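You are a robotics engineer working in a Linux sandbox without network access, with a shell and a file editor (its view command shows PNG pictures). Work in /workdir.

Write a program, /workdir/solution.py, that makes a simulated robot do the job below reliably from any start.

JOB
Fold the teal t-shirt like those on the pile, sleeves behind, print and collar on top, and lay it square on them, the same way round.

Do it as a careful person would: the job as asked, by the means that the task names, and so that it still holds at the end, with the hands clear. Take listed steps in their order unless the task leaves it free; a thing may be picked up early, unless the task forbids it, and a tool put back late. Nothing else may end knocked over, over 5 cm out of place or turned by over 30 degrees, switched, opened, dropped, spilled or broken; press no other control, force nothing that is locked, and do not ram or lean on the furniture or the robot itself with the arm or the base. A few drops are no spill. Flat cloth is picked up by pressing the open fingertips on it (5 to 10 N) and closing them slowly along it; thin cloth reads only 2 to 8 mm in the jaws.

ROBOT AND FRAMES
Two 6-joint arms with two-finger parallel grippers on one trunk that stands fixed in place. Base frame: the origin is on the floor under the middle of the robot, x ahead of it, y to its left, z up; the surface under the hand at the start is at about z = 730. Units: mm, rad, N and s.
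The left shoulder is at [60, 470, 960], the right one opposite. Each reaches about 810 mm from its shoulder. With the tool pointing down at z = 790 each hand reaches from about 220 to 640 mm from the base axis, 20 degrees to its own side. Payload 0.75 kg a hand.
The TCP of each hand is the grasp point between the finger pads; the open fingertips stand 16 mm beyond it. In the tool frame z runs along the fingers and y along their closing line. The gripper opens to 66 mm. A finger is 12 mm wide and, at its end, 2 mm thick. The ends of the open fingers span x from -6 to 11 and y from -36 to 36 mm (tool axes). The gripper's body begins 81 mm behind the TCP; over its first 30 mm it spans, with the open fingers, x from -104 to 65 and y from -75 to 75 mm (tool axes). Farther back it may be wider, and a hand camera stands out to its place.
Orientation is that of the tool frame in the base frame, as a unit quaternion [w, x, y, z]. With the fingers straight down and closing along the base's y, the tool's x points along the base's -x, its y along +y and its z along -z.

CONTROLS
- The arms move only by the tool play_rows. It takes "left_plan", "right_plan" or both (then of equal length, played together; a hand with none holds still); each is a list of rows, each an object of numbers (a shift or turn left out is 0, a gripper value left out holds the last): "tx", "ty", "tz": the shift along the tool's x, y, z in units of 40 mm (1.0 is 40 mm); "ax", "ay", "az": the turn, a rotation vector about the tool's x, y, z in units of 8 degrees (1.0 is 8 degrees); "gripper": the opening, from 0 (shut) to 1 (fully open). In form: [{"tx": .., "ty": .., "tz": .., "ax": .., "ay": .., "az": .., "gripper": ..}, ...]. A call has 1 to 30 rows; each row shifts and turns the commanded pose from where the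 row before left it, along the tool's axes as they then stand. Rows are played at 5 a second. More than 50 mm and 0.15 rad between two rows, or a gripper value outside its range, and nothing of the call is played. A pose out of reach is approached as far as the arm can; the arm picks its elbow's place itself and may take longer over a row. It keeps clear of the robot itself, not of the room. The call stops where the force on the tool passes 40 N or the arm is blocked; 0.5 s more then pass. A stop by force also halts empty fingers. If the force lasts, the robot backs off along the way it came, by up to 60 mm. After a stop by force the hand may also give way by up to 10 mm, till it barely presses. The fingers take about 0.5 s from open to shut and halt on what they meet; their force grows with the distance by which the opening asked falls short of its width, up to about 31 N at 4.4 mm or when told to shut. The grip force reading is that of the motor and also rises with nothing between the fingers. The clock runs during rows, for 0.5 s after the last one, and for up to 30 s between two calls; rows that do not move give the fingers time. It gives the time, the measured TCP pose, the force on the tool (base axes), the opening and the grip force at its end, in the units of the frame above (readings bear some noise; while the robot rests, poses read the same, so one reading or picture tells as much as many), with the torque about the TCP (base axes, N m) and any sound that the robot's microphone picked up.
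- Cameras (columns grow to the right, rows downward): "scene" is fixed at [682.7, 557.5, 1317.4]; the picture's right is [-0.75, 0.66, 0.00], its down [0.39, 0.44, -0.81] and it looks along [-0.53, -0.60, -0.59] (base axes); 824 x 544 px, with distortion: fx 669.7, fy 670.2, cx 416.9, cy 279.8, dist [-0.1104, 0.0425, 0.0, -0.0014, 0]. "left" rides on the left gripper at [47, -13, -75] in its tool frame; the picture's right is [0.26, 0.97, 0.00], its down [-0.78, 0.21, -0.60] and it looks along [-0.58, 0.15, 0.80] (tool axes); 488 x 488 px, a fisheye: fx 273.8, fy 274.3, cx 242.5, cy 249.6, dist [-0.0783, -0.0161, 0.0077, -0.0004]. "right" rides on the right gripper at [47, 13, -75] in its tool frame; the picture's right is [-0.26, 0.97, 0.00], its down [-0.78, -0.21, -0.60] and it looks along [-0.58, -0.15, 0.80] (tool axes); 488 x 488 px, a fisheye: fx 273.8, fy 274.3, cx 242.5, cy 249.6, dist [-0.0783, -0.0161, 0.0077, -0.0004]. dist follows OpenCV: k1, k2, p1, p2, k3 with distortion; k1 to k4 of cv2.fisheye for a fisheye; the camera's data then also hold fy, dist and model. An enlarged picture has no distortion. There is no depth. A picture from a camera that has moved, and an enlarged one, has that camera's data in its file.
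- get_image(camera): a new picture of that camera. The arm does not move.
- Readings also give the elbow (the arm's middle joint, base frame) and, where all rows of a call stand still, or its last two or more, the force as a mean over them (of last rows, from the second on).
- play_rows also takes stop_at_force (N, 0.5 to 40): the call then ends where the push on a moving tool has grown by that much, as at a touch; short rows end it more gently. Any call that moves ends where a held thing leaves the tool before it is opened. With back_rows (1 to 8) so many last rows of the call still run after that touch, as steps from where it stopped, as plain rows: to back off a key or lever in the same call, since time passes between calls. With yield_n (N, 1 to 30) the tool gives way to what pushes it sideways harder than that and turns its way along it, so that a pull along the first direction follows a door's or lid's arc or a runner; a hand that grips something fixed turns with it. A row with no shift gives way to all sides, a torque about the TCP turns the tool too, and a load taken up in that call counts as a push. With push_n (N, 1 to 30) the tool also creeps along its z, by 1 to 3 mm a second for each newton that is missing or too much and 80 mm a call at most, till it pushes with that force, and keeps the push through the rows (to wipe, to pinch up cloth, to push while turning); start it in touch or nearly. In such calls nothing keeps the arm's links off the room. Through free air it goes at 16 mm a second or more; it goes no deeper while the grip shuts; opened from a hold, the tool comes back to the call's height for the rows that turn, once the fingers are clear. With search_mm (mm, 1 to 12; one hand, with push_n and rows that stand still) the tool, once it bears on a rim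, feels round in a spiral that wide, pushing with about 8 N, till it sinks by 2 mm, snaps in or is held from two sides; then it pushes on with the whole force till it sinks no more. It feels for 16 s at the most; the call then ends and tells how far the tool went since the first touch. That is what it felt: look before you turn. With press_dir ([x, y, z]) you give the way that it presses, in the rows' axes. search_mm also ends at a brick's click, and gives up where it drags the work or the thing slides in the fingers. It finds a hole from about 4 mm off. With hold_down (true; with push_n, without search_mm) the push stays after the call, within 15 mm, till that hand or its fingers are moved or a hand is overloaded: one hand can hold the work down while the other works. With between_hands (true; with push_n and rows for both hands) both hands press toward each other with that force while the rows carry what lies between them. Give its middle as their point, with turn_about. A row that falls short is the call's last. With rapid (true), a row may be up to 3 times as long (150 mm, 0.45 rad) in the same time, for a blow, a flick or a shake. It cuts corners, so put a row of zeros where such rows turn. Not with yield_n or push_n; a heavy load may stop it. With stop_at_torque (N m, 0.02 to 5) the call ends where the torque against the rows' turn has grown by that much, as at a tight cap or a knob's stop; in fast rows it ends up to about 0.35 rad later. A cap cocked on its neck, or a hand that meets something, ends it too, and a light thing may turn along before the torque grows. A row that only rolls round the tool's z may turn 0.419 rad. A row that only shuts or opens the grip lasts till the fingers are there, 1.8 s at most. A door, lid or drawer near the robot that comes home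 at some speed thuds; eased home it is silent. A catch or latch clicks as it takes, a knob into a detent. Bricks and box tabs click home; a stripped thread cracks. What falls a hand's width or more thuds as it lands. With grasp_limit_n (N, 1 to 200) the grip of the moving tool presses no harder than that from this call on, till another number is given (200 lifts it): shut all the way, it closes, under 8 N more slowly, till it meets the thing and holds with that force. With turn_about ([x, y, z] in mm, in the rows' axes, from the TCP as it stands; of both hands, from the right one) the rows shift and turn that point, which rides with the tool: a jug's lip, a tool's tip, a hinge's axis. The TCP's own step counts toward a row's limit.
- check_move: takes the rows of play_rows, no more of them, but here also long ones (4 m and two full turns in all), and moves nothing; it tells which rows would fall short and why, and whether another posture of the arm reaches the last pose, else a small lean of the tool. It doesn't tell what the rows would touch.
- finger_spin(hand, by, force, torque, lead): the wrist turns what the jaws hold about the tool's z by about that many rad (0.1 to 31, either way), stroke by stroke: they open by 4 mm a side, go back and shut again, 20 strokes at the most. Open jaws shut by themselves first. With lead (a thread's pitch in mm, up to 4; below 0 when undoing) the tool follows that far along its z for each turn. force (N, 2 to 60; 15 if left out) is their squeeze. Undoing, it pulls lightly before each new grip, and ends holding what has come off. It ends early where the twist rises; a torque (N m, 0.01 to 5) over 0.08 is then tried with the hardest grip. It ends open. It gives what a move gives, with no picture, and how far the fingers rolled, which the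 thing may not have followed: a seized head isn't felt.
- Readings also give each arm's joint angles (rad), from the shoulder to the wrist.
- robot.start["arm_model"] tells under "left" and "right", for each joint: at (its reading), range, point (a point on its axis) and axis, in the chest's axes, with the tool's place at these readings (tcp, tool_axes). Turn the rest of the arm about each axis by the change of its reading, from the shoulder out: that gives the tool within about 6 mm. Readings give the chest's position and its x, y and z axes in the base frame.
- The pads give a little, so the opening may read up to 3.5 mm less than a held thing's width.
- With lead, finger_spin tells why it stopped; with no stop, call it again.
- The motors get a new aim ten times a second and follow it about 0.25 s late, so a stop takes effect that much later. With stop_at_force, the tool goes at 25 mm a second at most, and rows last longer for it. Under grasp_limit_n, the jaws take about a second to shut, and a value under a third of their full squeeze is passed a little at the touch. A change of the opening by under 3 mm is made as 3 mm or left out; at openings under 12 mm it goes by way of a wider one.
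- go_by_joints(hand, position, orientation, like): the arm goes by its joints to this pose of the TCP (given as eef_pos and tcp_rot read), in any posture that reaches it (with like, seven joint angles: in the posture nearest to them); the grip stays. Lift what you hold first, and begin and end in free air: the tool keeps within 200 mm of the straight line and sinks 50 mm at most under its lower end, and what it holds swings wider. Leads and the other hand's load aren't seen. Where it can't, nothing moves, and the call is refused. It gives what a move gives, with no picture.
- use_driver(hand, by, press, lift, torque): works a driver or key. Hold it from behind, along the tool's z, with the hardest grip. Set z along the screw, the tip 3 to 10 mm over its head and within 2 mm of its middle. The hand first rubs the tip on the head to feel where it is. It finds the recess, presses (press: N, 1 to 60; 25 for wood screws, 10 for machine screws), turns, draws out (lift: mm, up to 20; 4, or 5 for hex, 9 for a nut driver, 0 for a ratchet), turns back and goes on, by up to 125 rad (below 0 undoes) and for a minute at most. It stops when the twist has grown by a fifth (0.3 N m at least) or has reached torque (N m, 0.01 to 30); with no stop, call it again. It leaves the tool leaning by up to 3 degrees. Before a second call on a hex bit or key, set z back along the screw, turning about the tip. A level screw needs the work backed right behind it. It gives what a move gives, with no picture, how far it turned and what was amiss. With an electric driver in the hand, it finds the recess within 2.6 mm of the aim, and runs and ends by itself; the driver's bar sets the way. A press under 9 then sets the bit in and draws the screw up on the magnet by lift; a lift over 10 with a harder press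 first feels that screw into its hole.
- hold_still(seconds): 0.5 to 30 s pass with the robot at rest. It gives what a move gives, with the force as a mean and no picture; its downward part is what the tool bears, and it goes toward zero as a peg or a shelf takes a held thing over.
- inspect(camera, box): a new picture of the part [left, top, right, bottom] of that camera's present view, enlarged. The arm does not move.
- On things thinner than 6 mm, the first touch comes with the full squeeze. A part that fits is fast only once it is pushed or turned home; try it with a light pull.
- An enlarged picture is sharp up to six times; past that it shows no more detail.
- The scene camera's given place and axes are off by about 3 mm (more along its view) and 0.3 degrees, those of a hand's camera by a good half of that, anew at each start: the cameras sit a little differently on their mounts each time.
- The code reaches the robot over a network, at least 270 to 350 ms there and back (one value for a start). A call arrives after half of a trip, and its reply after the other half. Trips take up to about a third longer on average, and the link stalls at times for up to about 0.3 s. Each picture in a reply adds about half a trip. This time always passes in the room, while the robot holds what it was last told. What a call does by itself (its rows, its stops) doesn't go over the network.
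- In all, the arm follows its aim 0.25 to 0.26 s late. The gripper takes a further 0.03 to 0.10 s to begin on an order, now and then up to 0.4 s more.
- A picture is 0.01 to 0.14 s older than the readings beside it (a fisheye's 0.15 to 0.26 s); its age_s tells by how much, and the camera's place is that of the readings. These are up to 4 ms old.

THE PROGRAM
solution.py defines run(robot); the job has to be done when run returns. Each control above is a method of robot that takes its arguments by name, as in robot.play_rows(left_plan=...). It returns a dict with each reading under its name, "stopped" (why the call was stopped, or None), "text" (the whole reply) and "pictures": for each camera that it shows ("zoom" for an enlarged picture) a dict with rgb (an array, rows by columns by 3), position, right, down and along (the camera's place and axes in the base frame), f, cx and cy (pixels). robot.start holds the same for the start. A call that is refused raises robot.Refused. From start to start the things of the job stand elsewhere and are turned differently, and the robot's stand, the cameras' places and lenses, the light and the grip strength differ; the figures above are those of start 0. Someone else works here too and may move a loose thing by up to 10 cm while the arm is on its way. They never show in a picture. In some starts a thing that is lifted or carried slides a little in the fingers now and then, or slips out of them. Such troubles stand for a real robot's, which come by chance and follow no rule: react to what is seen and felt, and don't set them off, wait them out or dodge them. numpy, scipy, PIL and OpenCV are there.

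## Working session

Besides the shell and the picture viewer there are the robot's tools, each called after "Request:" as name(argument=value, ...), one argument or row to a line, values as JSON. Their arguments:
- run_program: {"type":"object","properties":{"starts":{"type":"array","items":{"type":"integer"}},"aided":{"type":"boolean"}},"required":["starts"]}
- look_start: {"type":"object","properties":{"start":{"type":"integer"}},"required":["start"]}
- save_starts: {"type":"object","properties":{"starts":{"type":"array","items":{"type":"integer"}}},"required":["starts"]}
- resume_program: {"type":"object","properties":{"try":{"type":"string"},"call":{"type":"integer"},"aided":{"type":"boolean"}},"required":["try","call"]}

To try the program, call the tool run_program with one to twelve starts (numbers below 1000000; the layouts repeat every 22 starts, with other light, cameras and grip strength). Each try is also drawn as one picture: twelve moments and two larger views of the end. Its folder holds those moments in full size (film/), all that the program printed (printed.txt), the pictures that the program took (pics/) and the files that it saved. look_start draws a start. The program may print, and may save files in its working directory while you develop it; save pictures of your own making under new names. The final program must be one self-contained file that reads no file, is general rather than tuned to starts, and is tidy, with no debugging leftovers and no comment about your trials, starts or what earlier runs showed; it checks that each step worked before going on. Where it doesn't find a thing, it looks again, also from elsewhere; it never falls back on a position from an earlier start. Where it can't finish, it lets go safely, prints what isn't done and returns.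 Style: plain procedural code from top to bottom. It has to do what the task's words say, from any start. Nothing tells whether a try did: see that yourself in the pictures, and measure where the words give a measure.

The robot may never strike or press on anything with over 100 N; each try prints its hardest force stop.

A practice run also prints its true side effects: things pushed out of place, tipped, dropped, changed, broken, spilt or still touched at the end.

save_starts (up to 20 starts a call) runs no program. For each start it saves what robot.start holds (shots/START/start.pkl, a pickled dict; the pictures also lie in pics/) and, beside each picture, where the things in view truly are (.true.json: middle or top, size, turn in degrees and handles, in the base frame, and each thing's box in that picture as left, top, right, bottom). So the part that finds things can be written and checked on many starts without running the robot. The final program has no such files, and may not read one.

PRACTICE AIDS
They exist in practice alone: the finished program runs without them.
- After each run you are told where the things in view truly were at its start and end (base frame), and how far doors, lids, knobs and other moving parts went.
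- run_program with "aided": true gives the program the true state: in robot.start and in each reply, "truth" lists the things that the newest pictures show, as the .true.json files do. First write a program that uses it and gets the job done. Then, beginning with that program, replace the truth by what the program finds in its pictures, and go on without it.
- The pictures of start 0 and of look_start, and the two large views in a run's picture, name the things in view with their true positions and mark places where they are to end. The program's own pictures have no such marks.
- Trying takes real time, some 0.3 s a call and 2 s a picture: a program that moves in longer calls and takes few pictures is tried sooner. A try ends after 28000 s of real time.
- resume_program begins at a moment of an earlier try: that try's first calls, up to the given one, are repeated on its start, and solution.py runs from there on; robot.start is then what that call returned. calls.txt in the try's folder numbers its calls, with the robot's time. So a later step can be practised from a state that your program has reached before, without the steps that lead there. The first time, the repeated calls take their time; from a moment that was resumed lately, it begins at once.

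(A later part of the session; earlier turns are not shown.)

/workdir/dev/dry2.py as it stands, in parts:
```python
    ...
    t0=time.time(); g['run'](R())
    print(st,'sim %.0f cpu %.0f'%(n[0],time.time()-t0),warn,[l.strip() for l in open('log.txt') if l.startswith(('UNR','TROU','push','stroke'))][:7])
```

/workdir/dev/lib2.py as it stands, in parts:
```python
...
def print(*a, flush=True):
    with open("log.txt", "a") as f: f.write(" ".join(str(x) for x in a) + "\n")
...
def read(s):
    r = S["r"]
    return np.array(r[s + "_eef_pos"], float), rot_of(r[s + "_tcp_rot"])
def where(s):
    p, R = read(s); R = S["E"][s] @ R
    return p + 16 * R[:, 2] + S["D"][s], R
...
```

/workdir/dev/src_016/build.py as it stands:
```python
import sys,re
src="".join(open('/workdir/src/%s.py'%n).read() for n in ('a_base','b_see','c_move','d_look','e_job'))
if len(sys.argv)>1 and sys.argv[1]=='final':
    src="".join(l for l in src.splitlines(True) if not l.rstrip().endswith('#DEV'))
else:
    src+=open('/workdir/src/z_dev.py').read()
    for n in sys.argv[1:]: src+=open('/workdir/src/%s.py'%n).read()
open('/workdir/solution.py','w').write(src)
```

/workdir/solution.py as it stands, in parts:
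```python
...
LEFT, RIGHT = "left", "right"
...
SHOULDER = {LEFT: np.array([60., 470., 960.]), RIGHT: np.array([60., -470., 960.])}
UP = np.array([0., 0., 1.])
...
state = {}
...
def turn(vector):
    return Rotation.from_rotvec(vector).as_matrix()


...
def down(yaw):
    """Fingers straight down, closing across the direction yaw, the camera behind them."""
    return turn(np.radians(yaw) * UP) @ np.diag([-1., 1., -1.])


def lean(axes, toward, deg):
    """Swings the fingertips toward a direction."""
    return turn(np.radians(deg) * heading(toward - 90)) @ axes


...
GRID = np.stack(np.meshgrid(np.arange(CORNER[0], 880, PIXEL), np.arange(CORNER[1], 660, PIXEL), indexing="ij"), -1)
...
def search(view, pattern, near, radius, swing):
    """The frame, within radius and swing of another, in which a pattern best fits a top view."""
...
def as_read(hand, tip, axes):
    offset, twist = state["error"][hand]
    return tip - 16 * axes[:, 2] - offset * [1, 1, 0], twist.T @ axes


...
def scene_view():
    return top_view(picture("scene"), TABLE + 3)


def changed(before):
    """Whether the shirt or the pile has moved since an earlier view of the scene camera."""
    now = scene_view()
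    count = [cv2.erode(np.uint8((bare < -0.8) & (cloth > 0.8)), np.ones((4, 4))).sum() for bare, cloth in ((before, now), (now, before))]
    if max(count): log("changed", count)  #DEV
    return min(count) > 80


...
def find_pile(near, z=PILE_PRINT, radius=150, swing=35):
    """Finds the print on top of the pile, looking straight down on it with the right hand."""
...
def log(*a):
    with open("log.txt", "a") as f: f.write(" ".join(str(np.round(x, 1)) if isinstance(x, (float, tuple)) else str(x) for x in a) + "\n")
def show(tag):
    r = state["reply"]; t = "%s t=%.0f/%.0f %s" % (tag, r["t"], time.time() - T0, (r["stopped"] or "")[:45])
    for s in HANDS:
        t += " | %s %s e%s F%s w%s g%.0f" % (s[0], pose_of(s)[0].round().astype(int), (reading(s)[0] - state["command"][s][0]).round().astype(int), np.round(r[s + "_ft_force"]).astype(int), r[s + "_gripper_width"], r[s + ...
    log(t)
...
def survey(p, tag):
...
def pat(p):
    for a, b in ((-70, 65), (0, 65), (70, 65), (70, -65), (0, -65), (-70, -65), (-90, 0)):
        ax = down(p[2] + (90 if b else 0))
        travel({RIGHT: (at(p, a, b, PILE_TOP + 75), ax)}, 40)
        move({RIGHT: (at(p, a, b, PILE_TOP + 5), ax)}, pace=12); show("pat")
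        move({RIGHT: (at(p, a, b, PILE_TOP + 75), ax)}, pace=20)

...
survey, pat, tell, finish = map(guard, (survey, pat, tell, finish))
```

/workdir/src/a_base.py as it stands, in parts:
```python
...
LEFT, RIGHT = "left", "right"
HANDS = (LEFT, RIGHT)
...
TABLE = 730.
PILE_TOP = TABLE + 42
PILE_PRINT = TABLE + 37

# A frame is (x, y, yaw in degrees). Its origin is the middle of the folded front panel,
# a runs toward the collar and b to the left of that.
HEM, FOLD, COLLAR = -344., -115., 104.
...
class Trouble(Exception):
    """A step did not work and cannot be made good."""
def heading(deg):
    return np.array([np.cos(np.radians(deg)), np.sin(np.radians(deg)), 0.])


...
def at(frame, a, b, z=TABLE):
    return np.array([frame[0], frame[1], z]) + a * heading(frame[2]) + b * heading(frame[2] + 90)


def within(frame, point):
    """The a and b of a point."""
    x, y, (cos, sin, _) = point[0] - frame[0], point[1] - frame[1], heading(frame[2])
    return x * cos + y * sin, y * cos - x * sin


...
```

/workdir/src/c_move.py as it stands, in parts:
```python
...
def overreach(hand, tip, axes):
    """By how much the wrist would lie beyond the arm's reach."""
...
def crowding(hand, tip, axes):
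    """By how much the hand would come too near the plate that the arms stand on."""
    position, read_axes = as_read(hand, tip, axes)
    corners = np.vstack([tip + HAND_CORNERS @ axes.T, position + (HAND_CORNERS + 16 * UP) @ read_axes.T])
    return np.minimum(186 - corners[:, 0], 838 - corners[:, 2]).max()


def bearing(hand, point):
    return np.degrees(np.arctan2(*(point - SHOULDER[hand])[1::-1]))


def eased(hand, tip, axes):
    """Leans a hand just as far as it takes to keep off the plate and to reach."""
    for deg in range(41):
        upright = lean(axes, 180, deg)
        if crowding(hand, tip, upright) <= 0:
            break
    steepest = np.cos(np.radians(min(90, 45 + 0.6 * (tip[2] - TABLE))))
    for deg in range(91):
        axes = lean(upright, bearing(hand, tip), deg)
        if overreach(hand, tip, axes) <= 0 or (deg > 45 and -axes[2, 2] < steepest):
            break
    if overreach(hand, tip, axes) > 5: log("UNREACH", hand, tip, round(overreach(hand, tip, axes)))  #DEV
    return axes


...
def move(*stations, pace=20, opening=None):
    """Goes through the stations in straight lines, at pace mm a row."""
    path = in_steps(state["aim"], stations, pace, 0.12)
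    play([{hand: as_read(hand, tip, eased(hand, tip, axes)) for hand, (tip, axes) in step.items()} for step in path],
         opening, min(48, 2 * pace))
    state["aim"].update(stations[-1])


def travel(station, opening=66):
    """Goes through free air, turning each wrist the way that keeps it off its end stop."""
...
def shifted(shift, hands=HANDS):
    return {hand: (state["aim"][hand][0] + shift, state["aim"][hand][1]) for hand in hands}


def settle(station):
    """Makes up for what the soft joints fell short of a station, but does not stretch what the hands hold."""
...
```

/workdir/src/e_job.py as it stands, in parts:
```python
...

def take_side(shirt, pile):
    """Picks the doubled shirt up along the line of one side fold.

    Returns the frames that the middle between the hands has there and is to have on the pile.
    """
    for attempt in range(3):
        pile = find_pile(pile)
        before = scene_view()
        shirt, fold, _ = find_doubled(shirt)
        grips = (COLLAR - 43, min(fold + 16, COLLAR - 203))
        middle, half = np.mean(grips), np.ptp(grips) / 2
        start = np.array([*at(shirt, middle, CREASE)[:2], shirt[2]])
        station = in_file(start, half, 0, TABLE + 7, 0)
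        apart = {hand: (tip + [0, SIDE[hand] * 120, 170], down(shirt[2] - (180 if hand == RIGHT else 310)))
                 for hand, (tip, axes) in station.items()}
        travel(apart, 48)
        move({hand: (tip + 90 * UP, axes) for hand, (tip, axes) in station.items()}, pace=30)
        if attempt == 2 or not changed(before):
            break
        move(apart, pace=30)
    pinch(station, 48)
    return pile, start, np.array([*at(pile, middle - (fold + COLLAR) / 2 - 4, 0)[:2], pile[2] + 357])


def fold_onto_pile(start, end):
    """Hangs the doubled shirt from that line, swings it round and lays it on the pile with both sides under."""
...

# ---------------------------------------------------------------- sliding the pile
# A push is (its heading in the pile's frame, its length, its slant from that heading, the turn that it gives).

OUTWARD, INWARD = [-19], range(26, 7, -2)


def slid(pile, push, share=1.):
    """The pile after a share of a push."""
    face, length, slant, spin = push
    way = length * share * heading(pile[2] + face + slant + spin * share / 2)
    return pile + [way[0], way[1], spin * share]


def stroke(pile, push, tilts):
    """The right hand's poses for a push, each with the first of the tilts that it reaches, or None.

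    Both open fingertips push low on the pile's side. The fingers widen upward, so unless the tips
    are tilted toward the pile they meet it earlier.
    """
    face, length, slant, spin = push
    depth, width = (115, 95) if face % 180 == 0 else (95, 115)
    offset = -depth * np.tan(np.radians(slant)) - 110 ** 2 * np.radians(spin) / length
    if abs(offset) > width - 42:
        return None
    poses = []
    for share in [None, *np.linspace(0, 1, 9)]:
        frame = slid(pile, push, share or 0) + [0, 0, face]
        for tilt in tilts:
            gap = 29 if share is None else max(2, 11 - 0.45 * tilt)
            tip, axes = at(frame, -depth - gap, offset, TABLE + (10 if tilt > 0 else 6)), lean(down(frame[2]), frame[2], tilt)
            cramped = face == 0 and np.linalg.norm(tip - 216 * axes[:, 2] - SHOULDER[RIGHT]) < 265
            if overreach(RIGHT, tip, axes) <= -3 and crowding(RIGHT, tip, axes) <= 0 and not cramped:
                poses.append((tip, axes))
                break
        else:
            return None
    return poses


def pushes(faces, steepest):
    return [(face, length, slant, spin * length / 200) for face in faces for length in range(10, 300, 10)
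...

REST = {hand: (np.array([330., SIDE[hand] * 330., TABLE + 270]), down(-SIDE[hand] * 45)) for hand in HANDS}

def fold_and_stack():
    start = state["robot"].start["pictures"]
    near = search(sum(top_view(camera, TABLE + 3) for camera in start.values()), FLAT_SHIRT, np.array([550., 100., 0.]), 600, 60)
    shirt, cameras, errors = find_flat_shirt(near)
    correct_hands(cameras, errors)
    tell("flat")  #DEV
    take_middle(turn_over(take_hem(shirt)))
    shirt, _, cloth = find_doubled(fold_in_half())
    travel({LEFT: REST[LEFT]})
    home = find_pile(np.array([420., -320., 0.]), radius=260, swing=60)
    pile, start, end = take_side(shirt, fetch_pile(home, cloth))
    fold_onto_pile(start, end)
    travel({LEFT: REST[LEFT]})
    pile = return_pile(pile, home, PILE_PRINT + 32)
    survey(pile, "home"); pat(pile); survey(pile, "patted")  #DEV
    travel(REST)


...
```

```bash
cd /workdir/runs; for d in 018_*; do echo "== $d"; grep -E "^(packet|S |DEVERR|T laid|T end|fold|front|offsets|T half)" $d/log.txt | cut -c1-260; done; cat ../dev/top.py; cat ../dev/tv.py
```

```text
== 018_start44
front [359.1  79.1 168.5]
offsets {'left': 135.0, 'right': 145.0}
front [375.3 171.3 179. ]
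T half top 763.0 corners [[484, 322], [337, 373], [298, 7], [471, 9]] own [[303, 8, 732], [311, 331, 731], [333, 334, 751], [341, -29, 744]] neck [281.0, 171.0, 732.0] open 0.5
fold 41.0 cloth to y -44.0
front [374.8 170.8 179.1]
T half top 763.0 corners [[484, 322], [337, 373], [298, 7], [471, 9]] own [[303, 8, 732], [311, 331, 731], [333, 334, 751], [341, -29, 744]] neck [281.0, 171.0, 732.0] open 0.5
fold 41.0 cloth to y -102.0
T laid top 818.0 corners [[317, -81], [256, -223], [455, -304], [515, -136]] own [[509, -174, 777], [458, -226, 773], [396, -202, 772], [407, -219, 785]] neck [481.0, -235.0, 786.0] open 0.3
packet [-10.9  -6.9] -7.2
DEVERR survey KeyError('box')
DEVERR survey KeyError('box')
DEVERR survey KeyError('box')
T end top 804.0 corners [[343, -205], [319, -386], [527, -394], [543, -213]] own [[536, -258, 775], [508, -315, 773], [443, -310, 772], [456, -324, 782]] neck [531.0, -326.0, 786.0] open 0.3
== 018_start46
front [381.8  59.1 171.3]
offsets {'left': 138.0, 'right': 140.0}
front [380.9 174.  179.9]
T half top 759.0 corners [[483, 324], [341, 373], [351, -37], [493, 10]] own [[340, 16, 731], [332, 304, 731], [338, 334, 753], [346, -8, 753]] neck [285.0, 170.0, 732.0] open 0.5
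fold 48.0 cloth to y -32.0
front [380.8 174.  180. ]
T half top 759.0 corners [[483, 324], [341, 373], [351, -37], [493, 10]] own [[340, 16, 731], [332, 304, 731], [338, 334, 753], [346, -8, 753]] neck [285.0, 170.0, 732.0] open 0.5
fold 48.0 cloth to y -100.0
T laid top 821.0 corners [[252, -61], [228, -221], [436, -251], [466, -104]] own [[443, -130, 781], [391, -159, 775], [352, -167, 772], [372, -184, 792]] neck [451.0, -180.0, 776.0] open 0.3
packet [ 6.9 -2.8] -5.8
DEVERR survey KeyError('box')
DEVERR survey KeyError('box')
DEVERR survey KeyError('box')
T end top 809.0 corners [[191, -211], [183, -392], [389, -391], [386, -210]] own [[381, -269, 776], [335, -300, 775], [298, -310, 772], [318, -327, 790]] neck [394.0, -320.0, 773.0] open 0.3
== 018_start47
front [375.9  61.3 171.2]
offsets {'left': 137.0, 'right': 142.0}
front [385.7 172.7 178.8]
T half top 761.0 corners [[477, 334], [299, 320], [348, -38], [487, 10]] own [[337, 5, 732], [317, 310, 731], [392, 345, 731], [343, -10, 756]] neck [280.0, 172.0, 735.0] open 0.5
fold 47.0 cloth to y -36.0
front [385.6 173.2 178.8]
T half top 761.0 corners [[477, 334], [299, 320], [348, -38], [487, 10]] own [[337, 5, 732], [317, 310, 731], [392, 345, 731], [343, -10, 756]] neck [280.0, 172.0, 735.0] open 0.5
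fold 47.0 cloth to y -102.0
T laid top 818.0 corners [[336, -45], [275, -244], [477, -268], [539, -164]] own [[483, -175, 785], [444, -182, 773], [431, -190, 777], [407, -199, 789]] neck [506.0, -203.0, 779.0] open 0.3
packet [ 9.3 -4.1] 2.3
DEVERR survey KeyError('box')
DEVERR survey KeyError('box')
DEVERR survey KeyError('box')
T end top 802.0 corners [[477, -146], [420, -350], [646, -355], [662, -199]] own [[629, -268, 780], [588, -273, 773], [575, -282, 777], [554, -293, 788]] neck [650.0, -298.0, 777.0] open 0.3
== 018_start52
front [365.5  46.6 173.9]
offsets {'left': 138.0, 'right': 139.0}
front [385.3 171.5 178.2]
T half top 763.0 corners [[485, 333], [303, 313], [355, -37], [491, 13]] own [[333, 9, 731], [304, 302, 731], [404, 341, 731], [346, -16, 751]] neck [285.0, 174.0, 732.0] open 0.5
fold 45.0 cloth to y -38.0
front [385.4 172.1 178.1]
T half top 763.0 corners [[485, 333], [303, 313], [355, -37], [491, 13]] own [[333, 9, 731], [304, 302, 731], [404, 341, 731], [346, -16, 751]] neck [285.0, 174.0, 732.0] open 0.5
fold 45.0 cloth to y -38.0
T laid top 825.0 corners [[340, -89], [280, -247], [465, -343], [529, -202]] own [[492, -218, 781], [474, -283, 773], [428, -214, 772], [410, -242, 781]] neck [493.0, -272.0, 784.0] open 0.3
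packet [  3.4 -17.2] 0.9
DEVERR survey KeyError('box')
DEVERR survey KeyError('box')
DEVERR survey KeyError('box')
T end top 806.0 corners [[429, -230], [386, -406], [588, -462], [616, -283]] own [[593, -333, 781], [589, -399, 773], [532, -339, 772], [519, -371, 781]] neck [603.0, -388.0, 783.0] open 0.3
== 018_start54
front [359.6  46.2 174. ]
offsets {'left': 138.0, 'right': 138.0}
front [379.8 171.5 177.6]
T half top 763.0 corners [[478, 331], [341, 360], [348, -34], [480, 10]] own [[316, 27, 732], [324, 296, 732], [392, 345, 731], [338, -8, 754]] neck [277.0, 171.0, 737.0] open 0.5
fold 48.0 cloth to y -34.0
front [379.5 171.5 177.4]
T half top 763.0 corners [[478, 331], [341, 360], [348, -34], [480, 10]] own [[316, 27, 732], [324, 296, 732], [392, 345, 731], [338, -8, 754]] neck [277.0, 171.0, 737.0] open 0.5
fold 48.0 cloth to y -108.0
T laid top 817.0 corners [[295, -63], [279, -213], [466, -276], [503, -113]] own [[469, -167, 778], [475, -204, 773], [435, -180, 773], [391, -201, 789]] neck [491.0, -191.0, 779.0] open 0.3
packet [1.9 0.6] 1.8
DEVERR survey KeyError('box')
DEVERR survey KeyError('box')
DEVERR survey KeyError('box')
T end top 804.0 corners [[480, -237], [274, -263], [307, -426], [509, -412]] own [[471, -306, 776], [491, -337, 773], [445, -329, 773], [413, -367, 787]] neck [499.0, -322.0, 777.0] open 0.3
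== 018_start55
front [373.5  66.4 169.5]
offsets {'left': 136.0, 'right': 140.0}
front [378.9 179.9 177.3]
T half top 757.0 corners [[485, 337], [354, 383], [340, -30], [480, 16]] own [[333, 17, 732], [328, 321, 731], [393, 360, 731], [331, 1, 749]] neck [278.0, 183.0, 732.0] open 0.5
fold 46.0 cloth to y -32.0
front [378.6 180.2 177.2]
T half top 757.0 corners [[485, 337], [354, 383], [340, -30], [480, 16]] own [[333, 17, 732], [328, 321, 731], [393, 360, 731], [331, 1, 749]] neck [278.0, 183.0, 732.0] open 0.5
fold 46.0 cloth to y -100.0
T laid top 827.0 corners [[344, -53], [299, -218], [504, -267], [551, -126]] own [[504, -169, 773], [484, -175, 773], [457, -179, 774], [434, -200, 791]] neck [531.0, -190.0, 779.0] open 0.3
packet [2.6 2.6] -2.3
DEVERR survey KeyError('box')
DEVERR survey KeyError('box')
DEVERR survey KeyError('box')
T end top 807.0 corners [[388, -253], [364, -429], [572, -447], [579, -265]] own [[559, -347, 773], [542, -354, 773], [515, -361, 773], [496, -387, 790]] neck [588.0, -367.0, 776.0] open 0.3
== 018_start60
front [370.3  60.8 169.9]
offsets {'left': 142.0, 'right': 141.0}
front [383.4 173.6 176.5]
T half top 758.0 corners [[488, 324], [354, 367], [311, -2], [484, 9]] own [[321, 0, 732], [313, 303, 731], [346, 313, 747], [333, 14, 751]] neck [281.0, 179.0, 735.0] open 0.5
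fold 45.0 cloth to y -22.0
front [383.4 174.1 176.2]
T half top 758.0 corners [[488, 324], [354, 367], [311, -2], [484, 9]] own [[321, 0, 732], [313, 303, 731], [346, 313, 747], [333, 14, 751]] neck [281.0, 179.0, 735.0] open 0.5
fold 45.0 cloth to y -106.0
T laid top 816.0 corners [[244, -38], [248, -208], [434, -251], [481, -104]] own [[440, -125, 773], [447, -178, 773], [394, -140, 773], [354, -156, 788]] neck [461.0, -155.0, 779.0] open 0.3
packet [ 7.7 -4.3] 6.3
DEVERR survey KeyError('box')
DEVERR survey KeyError('box')
DEVERR survey KeyError('box')
T end top 803.0 corners [[370, -208], [219, -326], [335, -459], [503, -346]] own [[418, -265, 773], [461, -298, 773], [397, -304, 774], [378, -345, 790]] neck [455.0, -277.0, 775.0] open 0.3
== 018_start65
front [386.6  54.7 172.7]
offsets {'left': 139.0, 'right': 141.0}
front [378.9 171.5 180.2]
T half top 767.0 corners [[451, 358], [338, 355], [352, -31], [491, 11]] own [[340, 20, 732], [321, 285, 732], [389, 345, 731], [342, 4, 758]] neck [286.0, 167.0, 737.0] open 0.5
fold 51.0 cloth to y -30.0
front [378.8 171.2 180.2]
T half top 767.0 corners [[451, 358], [338, 355], [352, -31], [491, 11]] own [[340, 20, 732], [321, 285, 732], [389, 345, 731], [342, 4, 758]] neck [286.0, 167.0, 737.0] open 0.5
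fold 51.0 cloth to y -102.0
T laid top 816.0 corners [[420, -51], [337, -223], [534, -294], [609, -153]] own [[574, -176, 773], [497, -169, 773], [491, -199, 772], [490, -203, 785]] neck [579.0, -226.0, 777.0] open 0.3
packet [ 4.7 -1. ] -5.6
DEVERR survey KeyError('box')
DEVERR survey KeyError('box')
DEVERR survey KeyError('box')
T end top 802.0 corners [[516, -145], [456, -335], [693, -359], [708, -198]] own [[683, -244, 773], [609, -251, 773], [609, -282, 772], [609, -287, 785]] neck [694.0, -302.0, 773.0] open 0.3
# to-scale top views of the packet in the top slab's frame (1 px = 1 mm), slab outline overlaid
from st2 import *
import re
def render(d,f,P,C,z=795):
    c=cam(f); R,D=C['right']; p=tcp_of(c,'right') if False else None
    full=sorted(g for g in glob.glob(d+'/pics/*_right.png') if g<f)
    c0=dict(c); M=np.array(MOUNT['right'][1]); A=np.array([c['right'],c['down'],c['along']])
    p=c['position']-(A.T@np.linalg.inv(M.T))@MOUNT['right'][0]
    c['position']=p+D+R@(c['position']-p)
    for k in ('right','down','along'): c[k]=R@c[k]
    a,b=np.meshgrid(np.arange(150,-150,-1.),np.arange(125,-125,-1.),indexing='ij')
    X=np.r_[P[:2],z]+a[...,None]*heading(P[2])+b[...,None]*heading(P[2]+90)
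    u,v,ok=geo.project(c,X); im=cv2.remap(c['rgb'],np.float32(u),np.float32(v),cv2.INTER_LINEAR).copy()
    cv2.rectangle(im,(125-94,150-114),(125+94,150+114),(255,0,0),1)
    return im
if __name__=='__main__':
    ims=[]; k=int(os.environ.get('K',-1))
    for d in sys.argv[1:]:
        z=sorted(glob.glob(d+'/pics/*zoom.png'))
        if not z: continue
        t=open(d+'/log.txt').read(); S=re.findall(r'^S .*pile \[array\(\[(.*?)\]',t,re.M) or re.findall(r'^pile .*?array\(\[(.*?)\]',t.split('\npacket')[0],re.M)[-1:]+re.findall(r'^pile .*?array\(\[(.*?)\]',t,re.M)[-1:]+re.findall(r'^endpile .*?array\(\[(.*?)\]',t,re.M)
        for i in ([k] if k!=99 else range(len(z))):
            im=render(d,z[i],np.array(eval(S[i])),calib2(d)); cv2.putText(im,d.split('start')[1],(3,14),0,0.5,(0,0,255),2); ims.append(im)
    n=int(os.environ.get('N',4))
    while len(ims)%n: ims.append(ims[0]*0)
    geo.save('/workdir/pics/m.png',np.vstack([np.hstack(ims[i:i+n]) for i in range(0,len(ims),n)]))
import sys,glob,os,time,json,pickle
exec(open('/workdir/src/a_base.py').read()+open('/workdir/src/b_see.py').read())
import geo
np.set_printoptions(precision=1,suppress=True,linewidth=200)
def cam(p):
    c=geo.loadpic(p); c['position']=np.array(c['position']); return c
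def tf(s):
    t=[a for a in geo.truth(s) if a['name']=='teal t-shirt'][0]
    c=np.array(t['own_corners'])[:,:2]; o=(c[0]+c[1])/2; u=np.array(t['neck'][:2])-o; y=np.degrees(np.arctan2(u[1],u[0]))
    return np.r_[o+344*heading(y)[:2],y]
def tp(s):
    for c in ('scene','right','left'):
        t=[a for a in geo.truth(s,c) if a['name'].startswith('folded')]
        if t:
            t=max(t,key=lambda a:a['centre'][2]); return np.r_[t['centre'][:2],t['yaw']+90]
def showview(v): return np.uint8(np.dstack([v[::-1,::-1]*127+128]*3))
MOUNT={'left':([47,-13,-75],[[0.26,0.97,0],[-0.78,0.21,-0.6],[-0.58,0.15,0.8]]),'right':([47,13,-75],[[-0.26,0.97,0],[-0.78,-0.21,-0.6],[-0.58,-0.15,0.8]])}
def tcp_of(c,n):
    R=np.array([c['right'],c['down'],c['along']]).T@np.linalg.inv(np.array(MOUNT[n][1]).T)
    return c['position']-R@MOUNT[n][0]
def calib(d,fs=('000_scene','003_left','004_right')):
    cams={f[4:]:cam(d+'/pics/%s.png'%f) for f in fs}
    F=search(sum(top_view(c,733) for c in cams.values()),FLAT_SHIRT,np.array([550,100,0.]),500,45)
    G,E,Q=fit_cameras(cams,F); C={}
    for n in HANDS:
        c=cams[n]; p=tcp_of(c,n); R=turn(E[n][3:]); C[n]=(R,c['position']+E[n][:3]+R@(p-c['position'])-p)
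    return C
def fix(f,C):
    c=cam(f); n=os.path.basename(f)[4:-4]
    if n in C:
        p=tcp_of(c,n); R,D=C[n]; c['position']=p+D+R@(c['position']-p)
        for k in ('right','down','along'): c[k]=R@c[k]
    return c
def looks(d):
    fs=sorted(glob.glob(d+'/pics/*.png')); nm=[os.path.basename(f)[4:-4] for f in fs]
    return [fs[i:i+3] for i in range(3,len(fs)-2) if nm[i:i+3]==['left','right','scene'] and int(os.path.basename(fs[i+2])[:3])-int(os.path.basename(fs[i])[:3])==2]
```

```bash
cd /workdir/dev; K=-1 N=4 python3 top.py ../runs/018_*; python3 - <<'E'
import cv2
im=cv2.imread('/workdir/pics/m.png'); cv2.imwrite('/workdir/pics/m.png',cv2.resize(im,None,fx=1.5,fy=1.5,interpolation=cv2.INTER_CUBIC))
E
ls ../runs/018_start55/film
```

```text
00_0s.png
01_17s.png
02_44s.png
03_66s.png
04_96s.png
05_118s.png
06_128s.png
07_176s.png
08_225s.png
09_254s.png
10_283s.png
11_312s.png
```

View /workdir/pics/m.png

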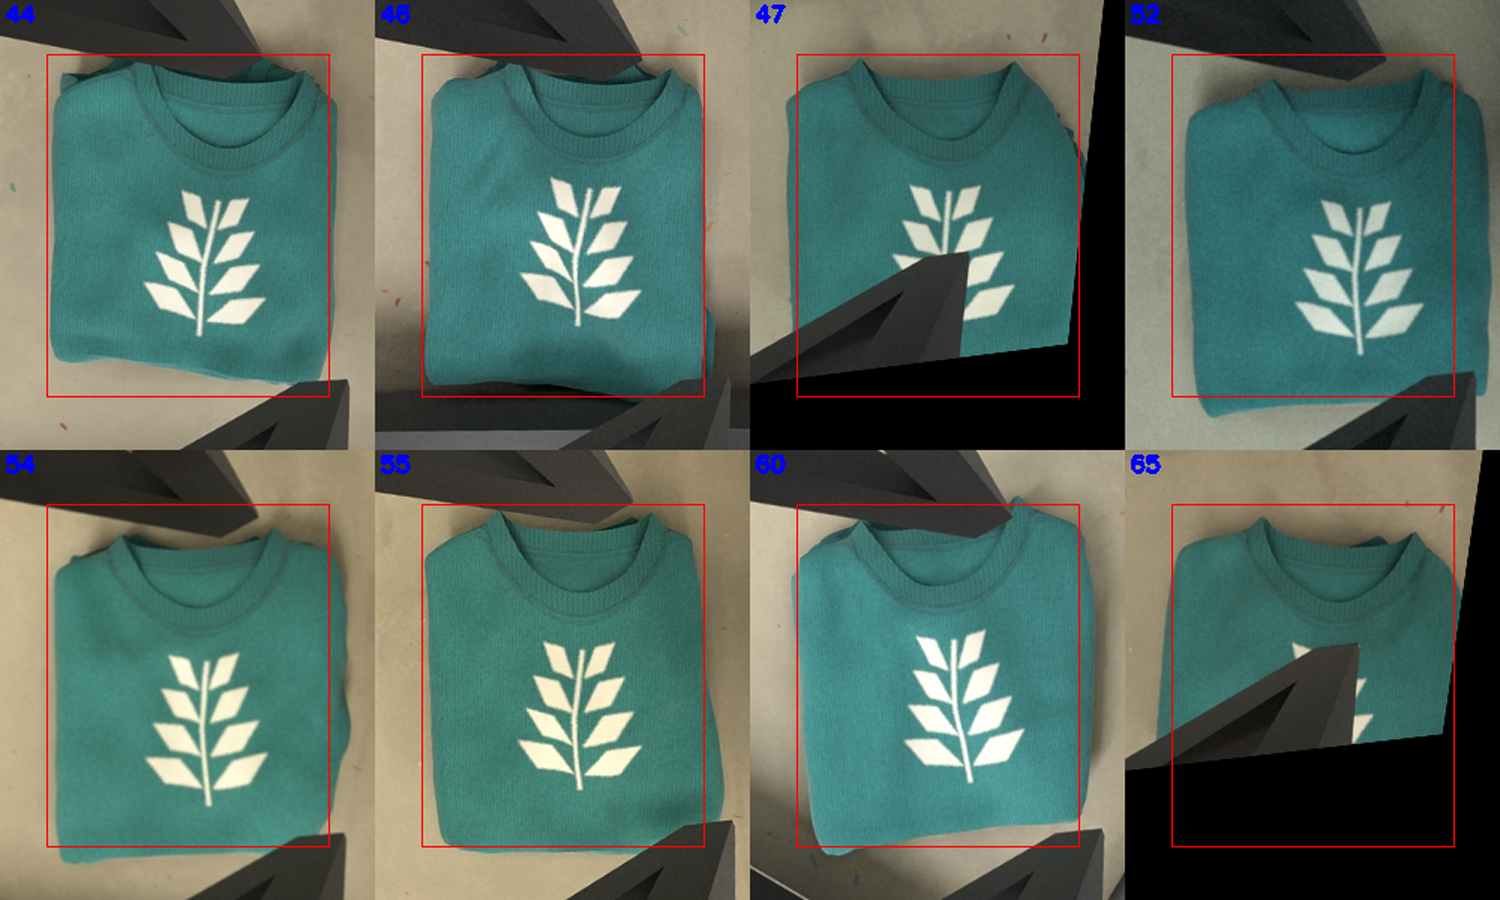

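View /workdir/runs/018_start55/film.png

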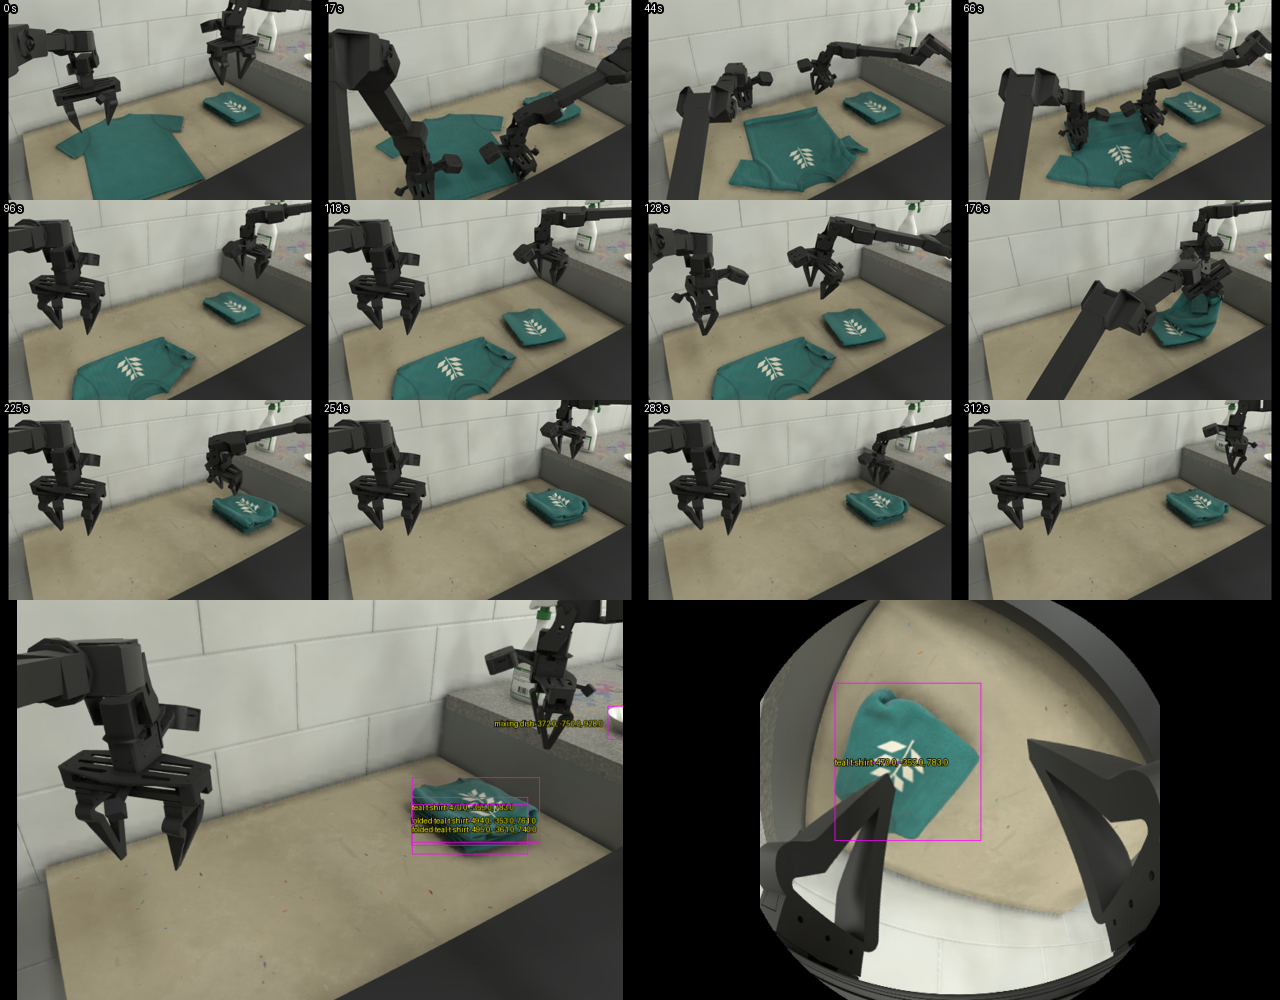

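```bash
cd /workdir/dev; grep -h "^flat" ../runs/018_*/log.txt | cut -c1-250; grep -h -B3 -A3 "^STOP" ../runs/018_start44/log.txt | cut -c1-330; python3 - <<'E'
import re,numpy as np
exec(open('/workdir/solution.py').read())
def bend(tip,axes):
    p,ax=as_read(RIGHT,tip,axes); w=p-200*ax[:,2]-SHOULDER[RIGHT]; L=np.linalg.norm(w)
    pitch=np.arcsin(w[2]/L)-np.arccos(min(L/606,1))
    return np.degrees(np.arccos((np.cos(pitch)*np.r_[w[:2]/np.linalg.norm(w[:2]),0]+np.sin(pitch)*UP)@ax[:,2]))
for s,poses in ((44,[((333,-291,740),-4,24),((275,-300,740),-3,8)]),(55,[((383,-309,740),-6,26),((302,-330,740),0,8)]),(52,[((290,-110,740),-27,26),((424,-244,740),-27,26)])):
    l=[x for x in open('/workdir/runs/018_start%d/log.txt'%s) if x.startswith('flat')][0]
    e=np.array(eval(re.search(r"'right': array\((\[.*?\])\)",l).group(1)))
    state['error']={RIGHT:(np.zeros(3),turn(np.radians(e[3:])))}
    print(s,e,[round(bend(np.array(t,float),lean(down(y),y,k))) for t,y,k in poses])
E
```

```text
flat [553.4 118.  -10.5] {'left': array([ 2.3, -1.1,  2.3,  1. , -3. , -1.1]), 'right': array([ 9.3, -0.2,  5.1, -3.9, -0.7,  4.3])} {'left': 0.64, 'right': 0.62, 'scene': 0.73}
flat [526.5 169.5   0.9] {'left': array([ 0.6,  3.9,  1.3, -1.4, -0.1,  2.6]), 'right': array([ 0.7, -3.5,  3.2,  0.3,  1.5,  2. ])} {'left': 0.68, 'right': 0.69, 'scene': 0.7}
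flat [572.5 121.1  -8.2] {'left': array([ 6.3, -1.2,  6.9,  3.1, -1.5, -0.5]), 'right': array([ 0.8, -4.3, -0.5,  3.7,  0.4,  1.7])} {'left': 0.65, 'right': 0.62, 'scene': 0.45}
flat [573.1 155.6  12.3] {'left': array([6.1, 4.5, 2.7, 0.8, 1.4, 0.5]), 'right': array([-2.2, -4.7,  3.7,  2. ,  2.5, -3. ])} {'left': 0.64, 'right': 0.58, 'scene': 0.62}
flat [581.7 141.9  12.9] {'left': array([ 9.6, -1.1,  4.7,  4. ,  0.8, -2.2]), 'right': array([ 0.9, -4.7,  3. ,  0.4, -0.2, -2.1])} {'left': 0.6, 'right': 0.61, 'scene': 0.58}
flat [612.8 115.7  -8.5] {'left': array([ 7.1,  4.3,  3.6,  0.1,  3. , -0.2]), 'right': array([ 6.1, -8.3,  1.8, -0.1,  1.1,  1. ])} {'left': 0.59, 'right': 0.59, 'scene': 0.56}
flat [564.2 106.  -14.2] {'left': array([-0.6,  3.9,  0.6, -0.4, -2.1,  1.5]), 'right': array([ 2.9, -1.2,  2.6,  0.7,  0.8,  2.9])} {'left': 0.59, 'right': 0.63, 'scene': 0.88}
flat [609.4 135.4   1.9] {'left': array([ 4.8,  6. , -0.9, -4. ,  0.7, -3.2]), 'right': array([-0.5, -0.1,  1.6,  1.4,  0.3,  1.3])} {'left': 0.62, 'right': 0.58, 'scene': 0.45}
pile [ 407.7 -316.   -10.2] [array([ 412., -310.,   -2.]), array([ 422., -315.,   -2.])]
return [ 418.9 -309.7   -2.9] [ 449.9 -310.6    0.7] 31.5
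stroke [ 0.  30.  -6.  -1.2] 8.4 [8, 16, 20, 24]
STOP stopped in row 1 (right hand): the force on the tool passed its limit at 40 N (the readings are from after the stop); the commanded pose is now the measured one t=273/1526 stopped in row 1 (right hand): the force on t | l [332 329 999] e[ 2 -1 -1] F[ 2 -2  3] w65.7 g0 | r [ 333 -291  746] e[0 0 0] F[0 3 5] w65.9 g0
pushed t=273/1526 stopped in row 1 (right hand): the force on t | l [332 329 999] e[ 2 -1 -1] F[ 2 -2  3] w65.7 g0 | r [ 333 -291  746] e[0 0 0] F[0 3 5] w65.9 g0
  print right [ 446.1 -311.7   -8.8] 0.8 0.9
  print scene [ 459.9 -297.    -1.3] 0.7 0.5
44 [ 9.3 -0.2  5.1 -3.9 -0.7  4.3] [16, 15]
55 [ 6.1 -8.3  1.8 -0.1  1.1  1. ] [19, 16]
52 [-2.2 -4.7  3.7  2.   2.5 -3. ] [51, 36]
```

```bash
cd /workdir/src; cp -r ../src ../dev/src_018; python3 - <<'E'
s=open('e_job.py').read()
i=s.index('# ---------------------------------------------------------------- sliding the pile'); j=s.index('REST = {')
new='''# ---------------------------------------------------------------- sliding the pile
# A push is (its heading in the pile's frame, its length, its slant from that heading, the turn that it gives).
# The fingers widen upward: with the tips tilted inward only they touch the pile, and what lies on it is spared.

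OUTWARD, INWARD, ANY_TILT = [-19], range(26, 7, -2), range(26, -9, -2)


def slid(pile, push, share=1.):
    """The pile after a share of a push."""
    face, length, slant, spin = push
    way = length * share * heading(pile[2] + face + slant + spin * share / 2)
    return pile + [way[0], way[1], spin * share]


def against(pile, face, offset, tilts, clear=False):
    """The right hand's pose low at a side of the pile, with the first of the tilts that the arm can take, or None."""
    frame = pile + [0, 0, face]
    for tilt in tilts:
        gap = 29 if clear else max(2, 11 - 0.45 * tilt)
        tip = at(frame, -PILE_HALF[face % 180] - gap, offset, TABLE + (10 if tilt > 0 else 6))
        axes = lean(down(frame[2]), frame[2], tilt)
        if overreach(RIGHT, tip, axes) <= -3 and wrist_bend(RIGHT, tip, axes) > 20 and crowding(RIGHT, tip, axes) <= 0:
            return tip, axes
    return None


def stroke(pile, push, tilts):
    """The poses for a push with both open fingertips, or None."""
    face, length, slant, spin = push
    offset = -PILE_HALF[face % 180] * np.tan(np.radians(slant)) - 110 ** 2 * np.radians(spin) / length
    if abs(offset) > PILE_HALF[(face + 90) % 180] - 42:
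        return None
    poses = [against(pile, face, offset, tilts, clear=True)]
    for share in np.linspace(0, 1, 9):
        if poses[-1] is not None:
            poses.append(against(slid(pile, push, share), face, offset, tilts))
    return None if poses[-1] is None else poses


def pushes(faces, steepest):
    return [(face, length, slant, spin * length / 200) for face in faces for length in range(10, 300, 10)
            for slant in range(-steepest, steepest + 1, 6) for spin in range(-48, 49, 8)]


def shove(poses):
    """Comes down beside the pile, pushes and goes up again; tells whether the pile was still there to be pushed."""
    before, (tip, axes) = scene_view(), poses[0]
    travel({RIGHT: (tip + 150 * UP, axes)})
    if changed(before):
        return False
    move({RIGHT: (tip + 25 * UP, axes)}, pace=30)
    move(*[{RIGHT: pose} for pose in poses], pace=10)
    show("pushed")  #DEV
    settle({RIGHT: poses[-1]})
    show("pushed")  #DEV
    back = 12 * poses[-1][1][:, 0] * [1, 1, 0]
    move(shifted(back + 5 * UP, [RIGHT]), shifted(2 * back + 160 * UP, [RIGHT]), pace=25)
    return True


def strain(pile):
    """By how much the pile lies beyond where both hands can lay the shirt on it."""
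    def distance(hand, a, b):
        return np.linalg.norm((at(pile, a, b) - SHOULDER[hand])[:2])
    return max(distance(LEFT, -100, -100) - 765, distance(LEFT, -100, 82) - 670,
               distance(RIGHT, 65, 82) - 670, 260 - at(pile, -100, 82)[0])


def push_nearer(pile, cloth):
    """The next push toward where both hands reach the pile, clear of the cloth (points on the table), or None."""
    def aside(frame):
        return np.degrees(np.arctan2(*within(frame - [0, 0, (frame[2] + 6) / 2], (390, -170)) * np.array([-1, 1])))

    def cost(push):
        frame = slid(pile, push)
        effort = 0.2 * push[1] + 0.6 * abs(push[2]) + 0.3 * abs(push[3])
        if push[0] == 180:
            return effort + 3 * abs(aside(frame) - 6) + abs(frame[2] + 6)
        a, b = within(frame, cloth.T)
        nearness = 125 - b[np.abs(a) < 135].min(initial=999)
        return effort + 5 * max(strain(frame) + 4, 0) + 3 * max(nearness, 0) + 0.5 * abs(frame[0] - 390) + 1.5 * abs(frame[2] + 5)

    face = 180 if aside(pile) > 27 and pile[0] > 425 else 90
    return next((push for push in sorted(pushes([face], 24 if face == 90 else 12), key=cost) if stroke(pile, push, OUTWARD)), None)


def fetch_pile(cloth):
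    """Finds the pile and pushes it within reach of both hands."""
    pile = state["pile"] = find_pile(np.array([420., -320., 0.]), radius=260, swing=60)
    for _ in range(6):
        push = None if strain(pile) < 10 and pile[0] < 435 else push_nearer(pile, cloth)
        if push is None:
            break
        log("push", push, slid(pile, push), round(strain(slid(pile, push))))  #DEV
        if shove(stroke(pile, push, OUTWARD)):
            state.setdefault("home", pile)
            pile = slid(pile, push)
        pile = state["pile"] = find_pile(pile)
    if strain(pile) > 20:
        raise Trouble("the pile does not come within reach of both hands")


def miss(pile, home):
    return np.hypot(np.linalg.norm((pile - home)[:2]), 1.4 * (pile[2] - home[2]))


def push_back(pile, home):
    """The next push toward the pile's place and its tilts; if possible one after which the hand can go on."""
    def cornered(frame):
        a, b = within(frame, home)
        return ((a > 18 and not against(frame - [10, 10, 0], 0, 0, INWARD, clear=True))
                or (b < -18 and not against(frame + [10, 10, 0], -90, -20, INWARD, clear=True)))

    gains = [(miss(pile, home) - miss(slid(pile, push), home) - 0.15 * (abs(push[2]) + abs(push[3])), push)
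             for push in pushes([-90, 0, 180], 6)]
    ranked = [push for gain, push in sorted(gains, reverse=True) if gain > 8]
    for wary, tilts in ((True, INWARD), (True, ANY_TILT), (False, ANY_TILT)):
        for push in ranked:
            if not (wary and cornered(slid(pile, push))) and stroke(pile, push, tilts):
                return push, tilts
    return None, None


def return_pile(z):
    """Pushes the pile back to its place, stroke by stroke, following it by the print on top at height z."""
    pile, home = state["pile"], state["home"]
    home = home + [max(0, 205 - min(at(home, -PILE_HALF[0], b)[0] for b in (-95, 95))), 0, 0]
    top = find_pile(pile, z)
    a, b = within(top, pile)
    log("packet", within(pile, top), top[2] - pile[2]); survey(pile, "laid")  #DEV
    for _ in range(8):
        log("return", pile, home, miss(pile, home))  #DEV
        push, tilts = push_back(pile, home) if miss(pile, home) > 20 else (None, None)
        if push is None:
            break
        log("stroke", push, miss(slid(pile, push), home), [round(np.degrees(np.arccos(-p[1][2, 2]))) for p in stroke(pile, push, tilts)[::3]])  #DEV
        seen = find_pile(slid(top, push) if shove(stroke(pile, push, tilts)) else top, z)
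        pile = state["pile"] = np.array([*at(seen, a, b)[:2], pile[2] + seen[2] - top[2]])
        top = seen


'''
s=s[:i]+new+s[j:]
s=s.replace('''    home = find_pile(np.array([420., -320., 0.]), radius=260, swing=60)
    pile, start, end = take_side(shirt, fetch_pile(home, cloth))
    fold_onto_pile(start, end)
    travel({LEFT: REST[LEFT]})
    pile = return_pile(pile, home, PILE_PRINT + 32)
    survey(pile, "home"); pat(pile); survey(pile, "patted")  #DEV
''','''    fetch_pile(cloth)
    fold_onto_pile(*take_side(shirt))
    travel({LEFT: REST[LEFT]})
    return_pile(PILE_PRINT + 32)
    pat(state["pile"]); survey(state["pile"], "patted")  #DEV
''')
s=s.replace('def take_side(shirt, pile):','def take_side(shirt):').replace('''        pile = find_pile(pile)
        before''','''        pile = state["pile"] = find_pile(state["pile"])
        before''').replace('return pile, start, np.array([*at(pile, middle - (fold + COLLAR) / 2 - 4, 0)[:2], pile[2] + 357])','return start, np.array([*at(pile, middle - (fold + COLLAR) / 2 + 2, 0)[:2], pile[2] + 357])')
open('e_job.py','w').write(s)
s=open('a_base.py').read()
s=s.replace('PILE_PRINT = TABLE + 37\n','PILE_PRINT = TABLE + 37\nPILE_HALF = {0: 115., 90: 95.}\n')
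open('a_base.py','w').write(s)
s=open('c_move.py').read()
s=s.replace('''def eased(''','''def wrist_bend(hand, tip, axes):
    """The angle between forearm and fingers; with a straight wrist the arm cannot tell forces."""
    position, axes = as_read(hand, tip, axes)
    wrist = position - 200 * axes[:, 2]
    span = np.linalg.norm(wrist - SHOULDER[hand])
    pitch = np.arcsin((wrist - SHOULDER[hand])[2] / span) - np.arccos(min(span / 606, 1))
    return np.degrees(np.arccos((np.cos(pitch) * heading(bearing(hand, wrist)) + np.sin(pitch) * UP) @ axes[:, 2]))


def eased(''')
open('c_move.py','w').write(s)
E
python3 build.py
cat > ../dev/plan.py <<'E'
import sys,time,os
os.chdir('/tmp')
exec(open('/workdir/solution.py').read())
L=[(444,-310,2),(386,-346,15),(310,-302,5),(484,-367,-7),(479,-287,2),(332,-309,-14),(320,-328,7),(404,-375,8),(506,-344,-29),(436,-325,12),(468,-322,19),(501,-345,2),(384,-312,-25),(436,-301,15),(411,-331,21),(395,-294,-10),(359,-337,32),(504,-320,1),(417,-379,12),(434,-321,16),(347,-303,16),(532,-352,-7)]
rng=np.random.default_rng(int(sys.argv[1])); N=float(sys.argv[2])
sh=np.array([380,172,179.]); a,b=within(sh,np.moveaxis(GRID,-1,0)); cloth=GRID[(a>-115)&(a<104)&(np.abs(b)<np.where(np.abs(a-20)<50,208,167))][::5]
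def noisy(p,push,out):
    f,l,s,sp=push
    q=slid(p,(f,l+N*(rng.normal(8 if out else 0,7)),s+N*rng.normal(0,4),sp+N*rng.normal(0,4)))
    return q
for i,h in enumerate(L):
    if len(sys.argv)>3 and str(i) not in sys.argv[3:]: continue
    state['error']={x:(np.zeros(3),turn(N*np.radians(rng.normal(0,2,3)))) for x in HANDS}
    home=np.array(h,float); p=home.copy(); t=''; t0=time.time()
    for _ in range(6):
        push=None if strain(p)<10 and p[0]<435 else push_nearer(p,cloth)
        if push is None: break
        p=noisy(p,push,1); t+=' %s'%(tuple(round(x) for x in push),)
    t+=' -> %s s%d |'%(p.round().astype(int),strain(p))
    hh=home+[max(0,205-min(at(home,-115,b)[0] for b in(-95,95))),0,0]
    for _ in range(8):
        push,tilts=push_back(p,hh) if miss(p,hh)>20 else (None,None)
        if push is None: break
        tl=min(round(np.degrees(np.arcsin(q[1][:,2]@heading(p[2]+push[0])))) for q in stroke(p,push,tilts)[1:])
        p=noisy(p,push,0); t+=' %s t%d'%(tuple(round(x) for x in push),tl)
    print(i,h,t.replace(', ',','),(p-home).round().astype(int),'cpu %.0f'%(time.time()-t0),flush=True)
E
cd ../dev; python3 plan.py 0 0
```

```text
0 (444, -310, 2)  (90,160,24,-6) -> [ 382 -163   -4] s-9 | (-90,150,6,30) t22 (0,20,0,-5) t4 [-1 12 19] cpu 0
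1 (386, -346, 15)  (90,180,0,-22) -> [ 373 -166   -7] s-13 | (-90,180,0,22) t24 [0 0 0] cpu 0
2 (310, -302, 5)  (90,140,-18,-11) -> [ 355 -169   -6] s-4 | (-90,140,-6,6) t24 [22 -5 -6] cpu 0
3 (484, -367, -7)  (180,90,0,4) (90,180,6,-7) -> [ 398 -179  -11] s-3 | (-90,200,6,32) t22 (0,50,0,-12) t2 [ 1  5 16] cpu 0
4 (479, -287, 2)  (180,90,0,-7) (90,110,6,-4) -> [ 392 -175  -10] s-6 | (-90,160,6,38) t20 (0,60,6,-14) t4 [  9 -14  12] cpu 1
5 (332, -309, -14)  (90,150,-12,6) -> [ 391 -171   -8] s-7 | (-90,150,-6,-6) t14 [15 -5  0] cpu 0
6 (320, -328, 7)  (90,160,-18,-13) -> [ 368 -175   -6] s-4 | (-90,160,-6,6) t24 [24 -6 -6] cpu 0
7 (404, -375, 8)  (90,200,6,-16) -> [ 383 -176   -8] s-4 | (-90,200,6,16) t24 [0 0 0] cpu 0
8 (506, -344, -29)  (180,120,0,24) (90,140,6,0) -> [ 389 -169   -5] s-2 | (-90,200,6,32) t22 (0,80,0,-19) t4 [18  8 37] cpu 1
9 (436, -325, 12)  (90,160,12,-19) -> [ 396 -170   -7] s-4 | (-90,160,6,26) t22 [-8 -2  6] cpu 0
10 (468, -322, 19)  (90,170,24,-27) -> [ 385 -174   -8] s-6 | (-90,170,6,41) t19 (0,40,0,-10) t2 [5 5 4] cpu 0
11 (501, -345, 2)  (180,110,0,-9) (90,170,6,0) -> [ 393 -170   -7] s-3 | (-90,200,6,48) t17 (0,40,0,-10) t6 [ 3 14 30] cpu 0
12 (384, -312, -25)  (90,140,12,17) -> [ 395 -172   -8] s-4 | (-90,140,6,-11) t16 [-8  1  6] cpu 0
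13 (436, -301, 15)  (90,140,18,-22) -> [ 384 -171   -7] s-7 | (-90,140,6,34) t21 (0,20,0,-5) t4 [3 3 6] cpu 0
14 (411, -331, 21)  (90,170,6,-27) -> [ 372 -166   -6] s-13 | (-90,170,6,27) t23 [0 0 0] cpu 0
15 (395, -294, -10)  (90,130,12,5) -> [ 385 -164   -5] s-7 | (-90,130,6,0) t20 [-8  0  5] cpu 0
16 (359, -337, 32)  (90,160,-12,-38) -> [ 357 -177   -6] s-6 | (-90,160,-6,32) t22 [ 8  0 -6] cpu 0
17 (504, -320, 1)  (180,110,0,-4) (90,140,12,-6) -> [ 380 -178   -9] s-5 | (-90,180,6,43) t19 (0,80,0,-19) t2 [ 6  4 14] cpu 1
18 (417, -379, 12)  (90,200,6,-24) -> [ 396 -180  -12] s-6 | (-90,200,6,24) t22 [0 0 0] cpu 0
19 (434, -321, 16)  (90,170,18,-20) -> [ 365 -165   -4] s-11 | (-90,170,6,34) t21 (0,20,0,-5) t2 [3 4 9] cpu 0
20 (347, -303, 16)  (90,130,-12,-21) -> [ 361 -174   -5] s-4 | (-90,130,-6,16) t25 [ 8 -1 -5] cpu 0
21 (532, -352, -7)  (180,140,0,0) (90,160,12,0) -> [ 379 -176   -7] s-3 | (-90,230,6,55) t14 (0,70,0,-17) t8 [ 4 16 38] cpu 0
```

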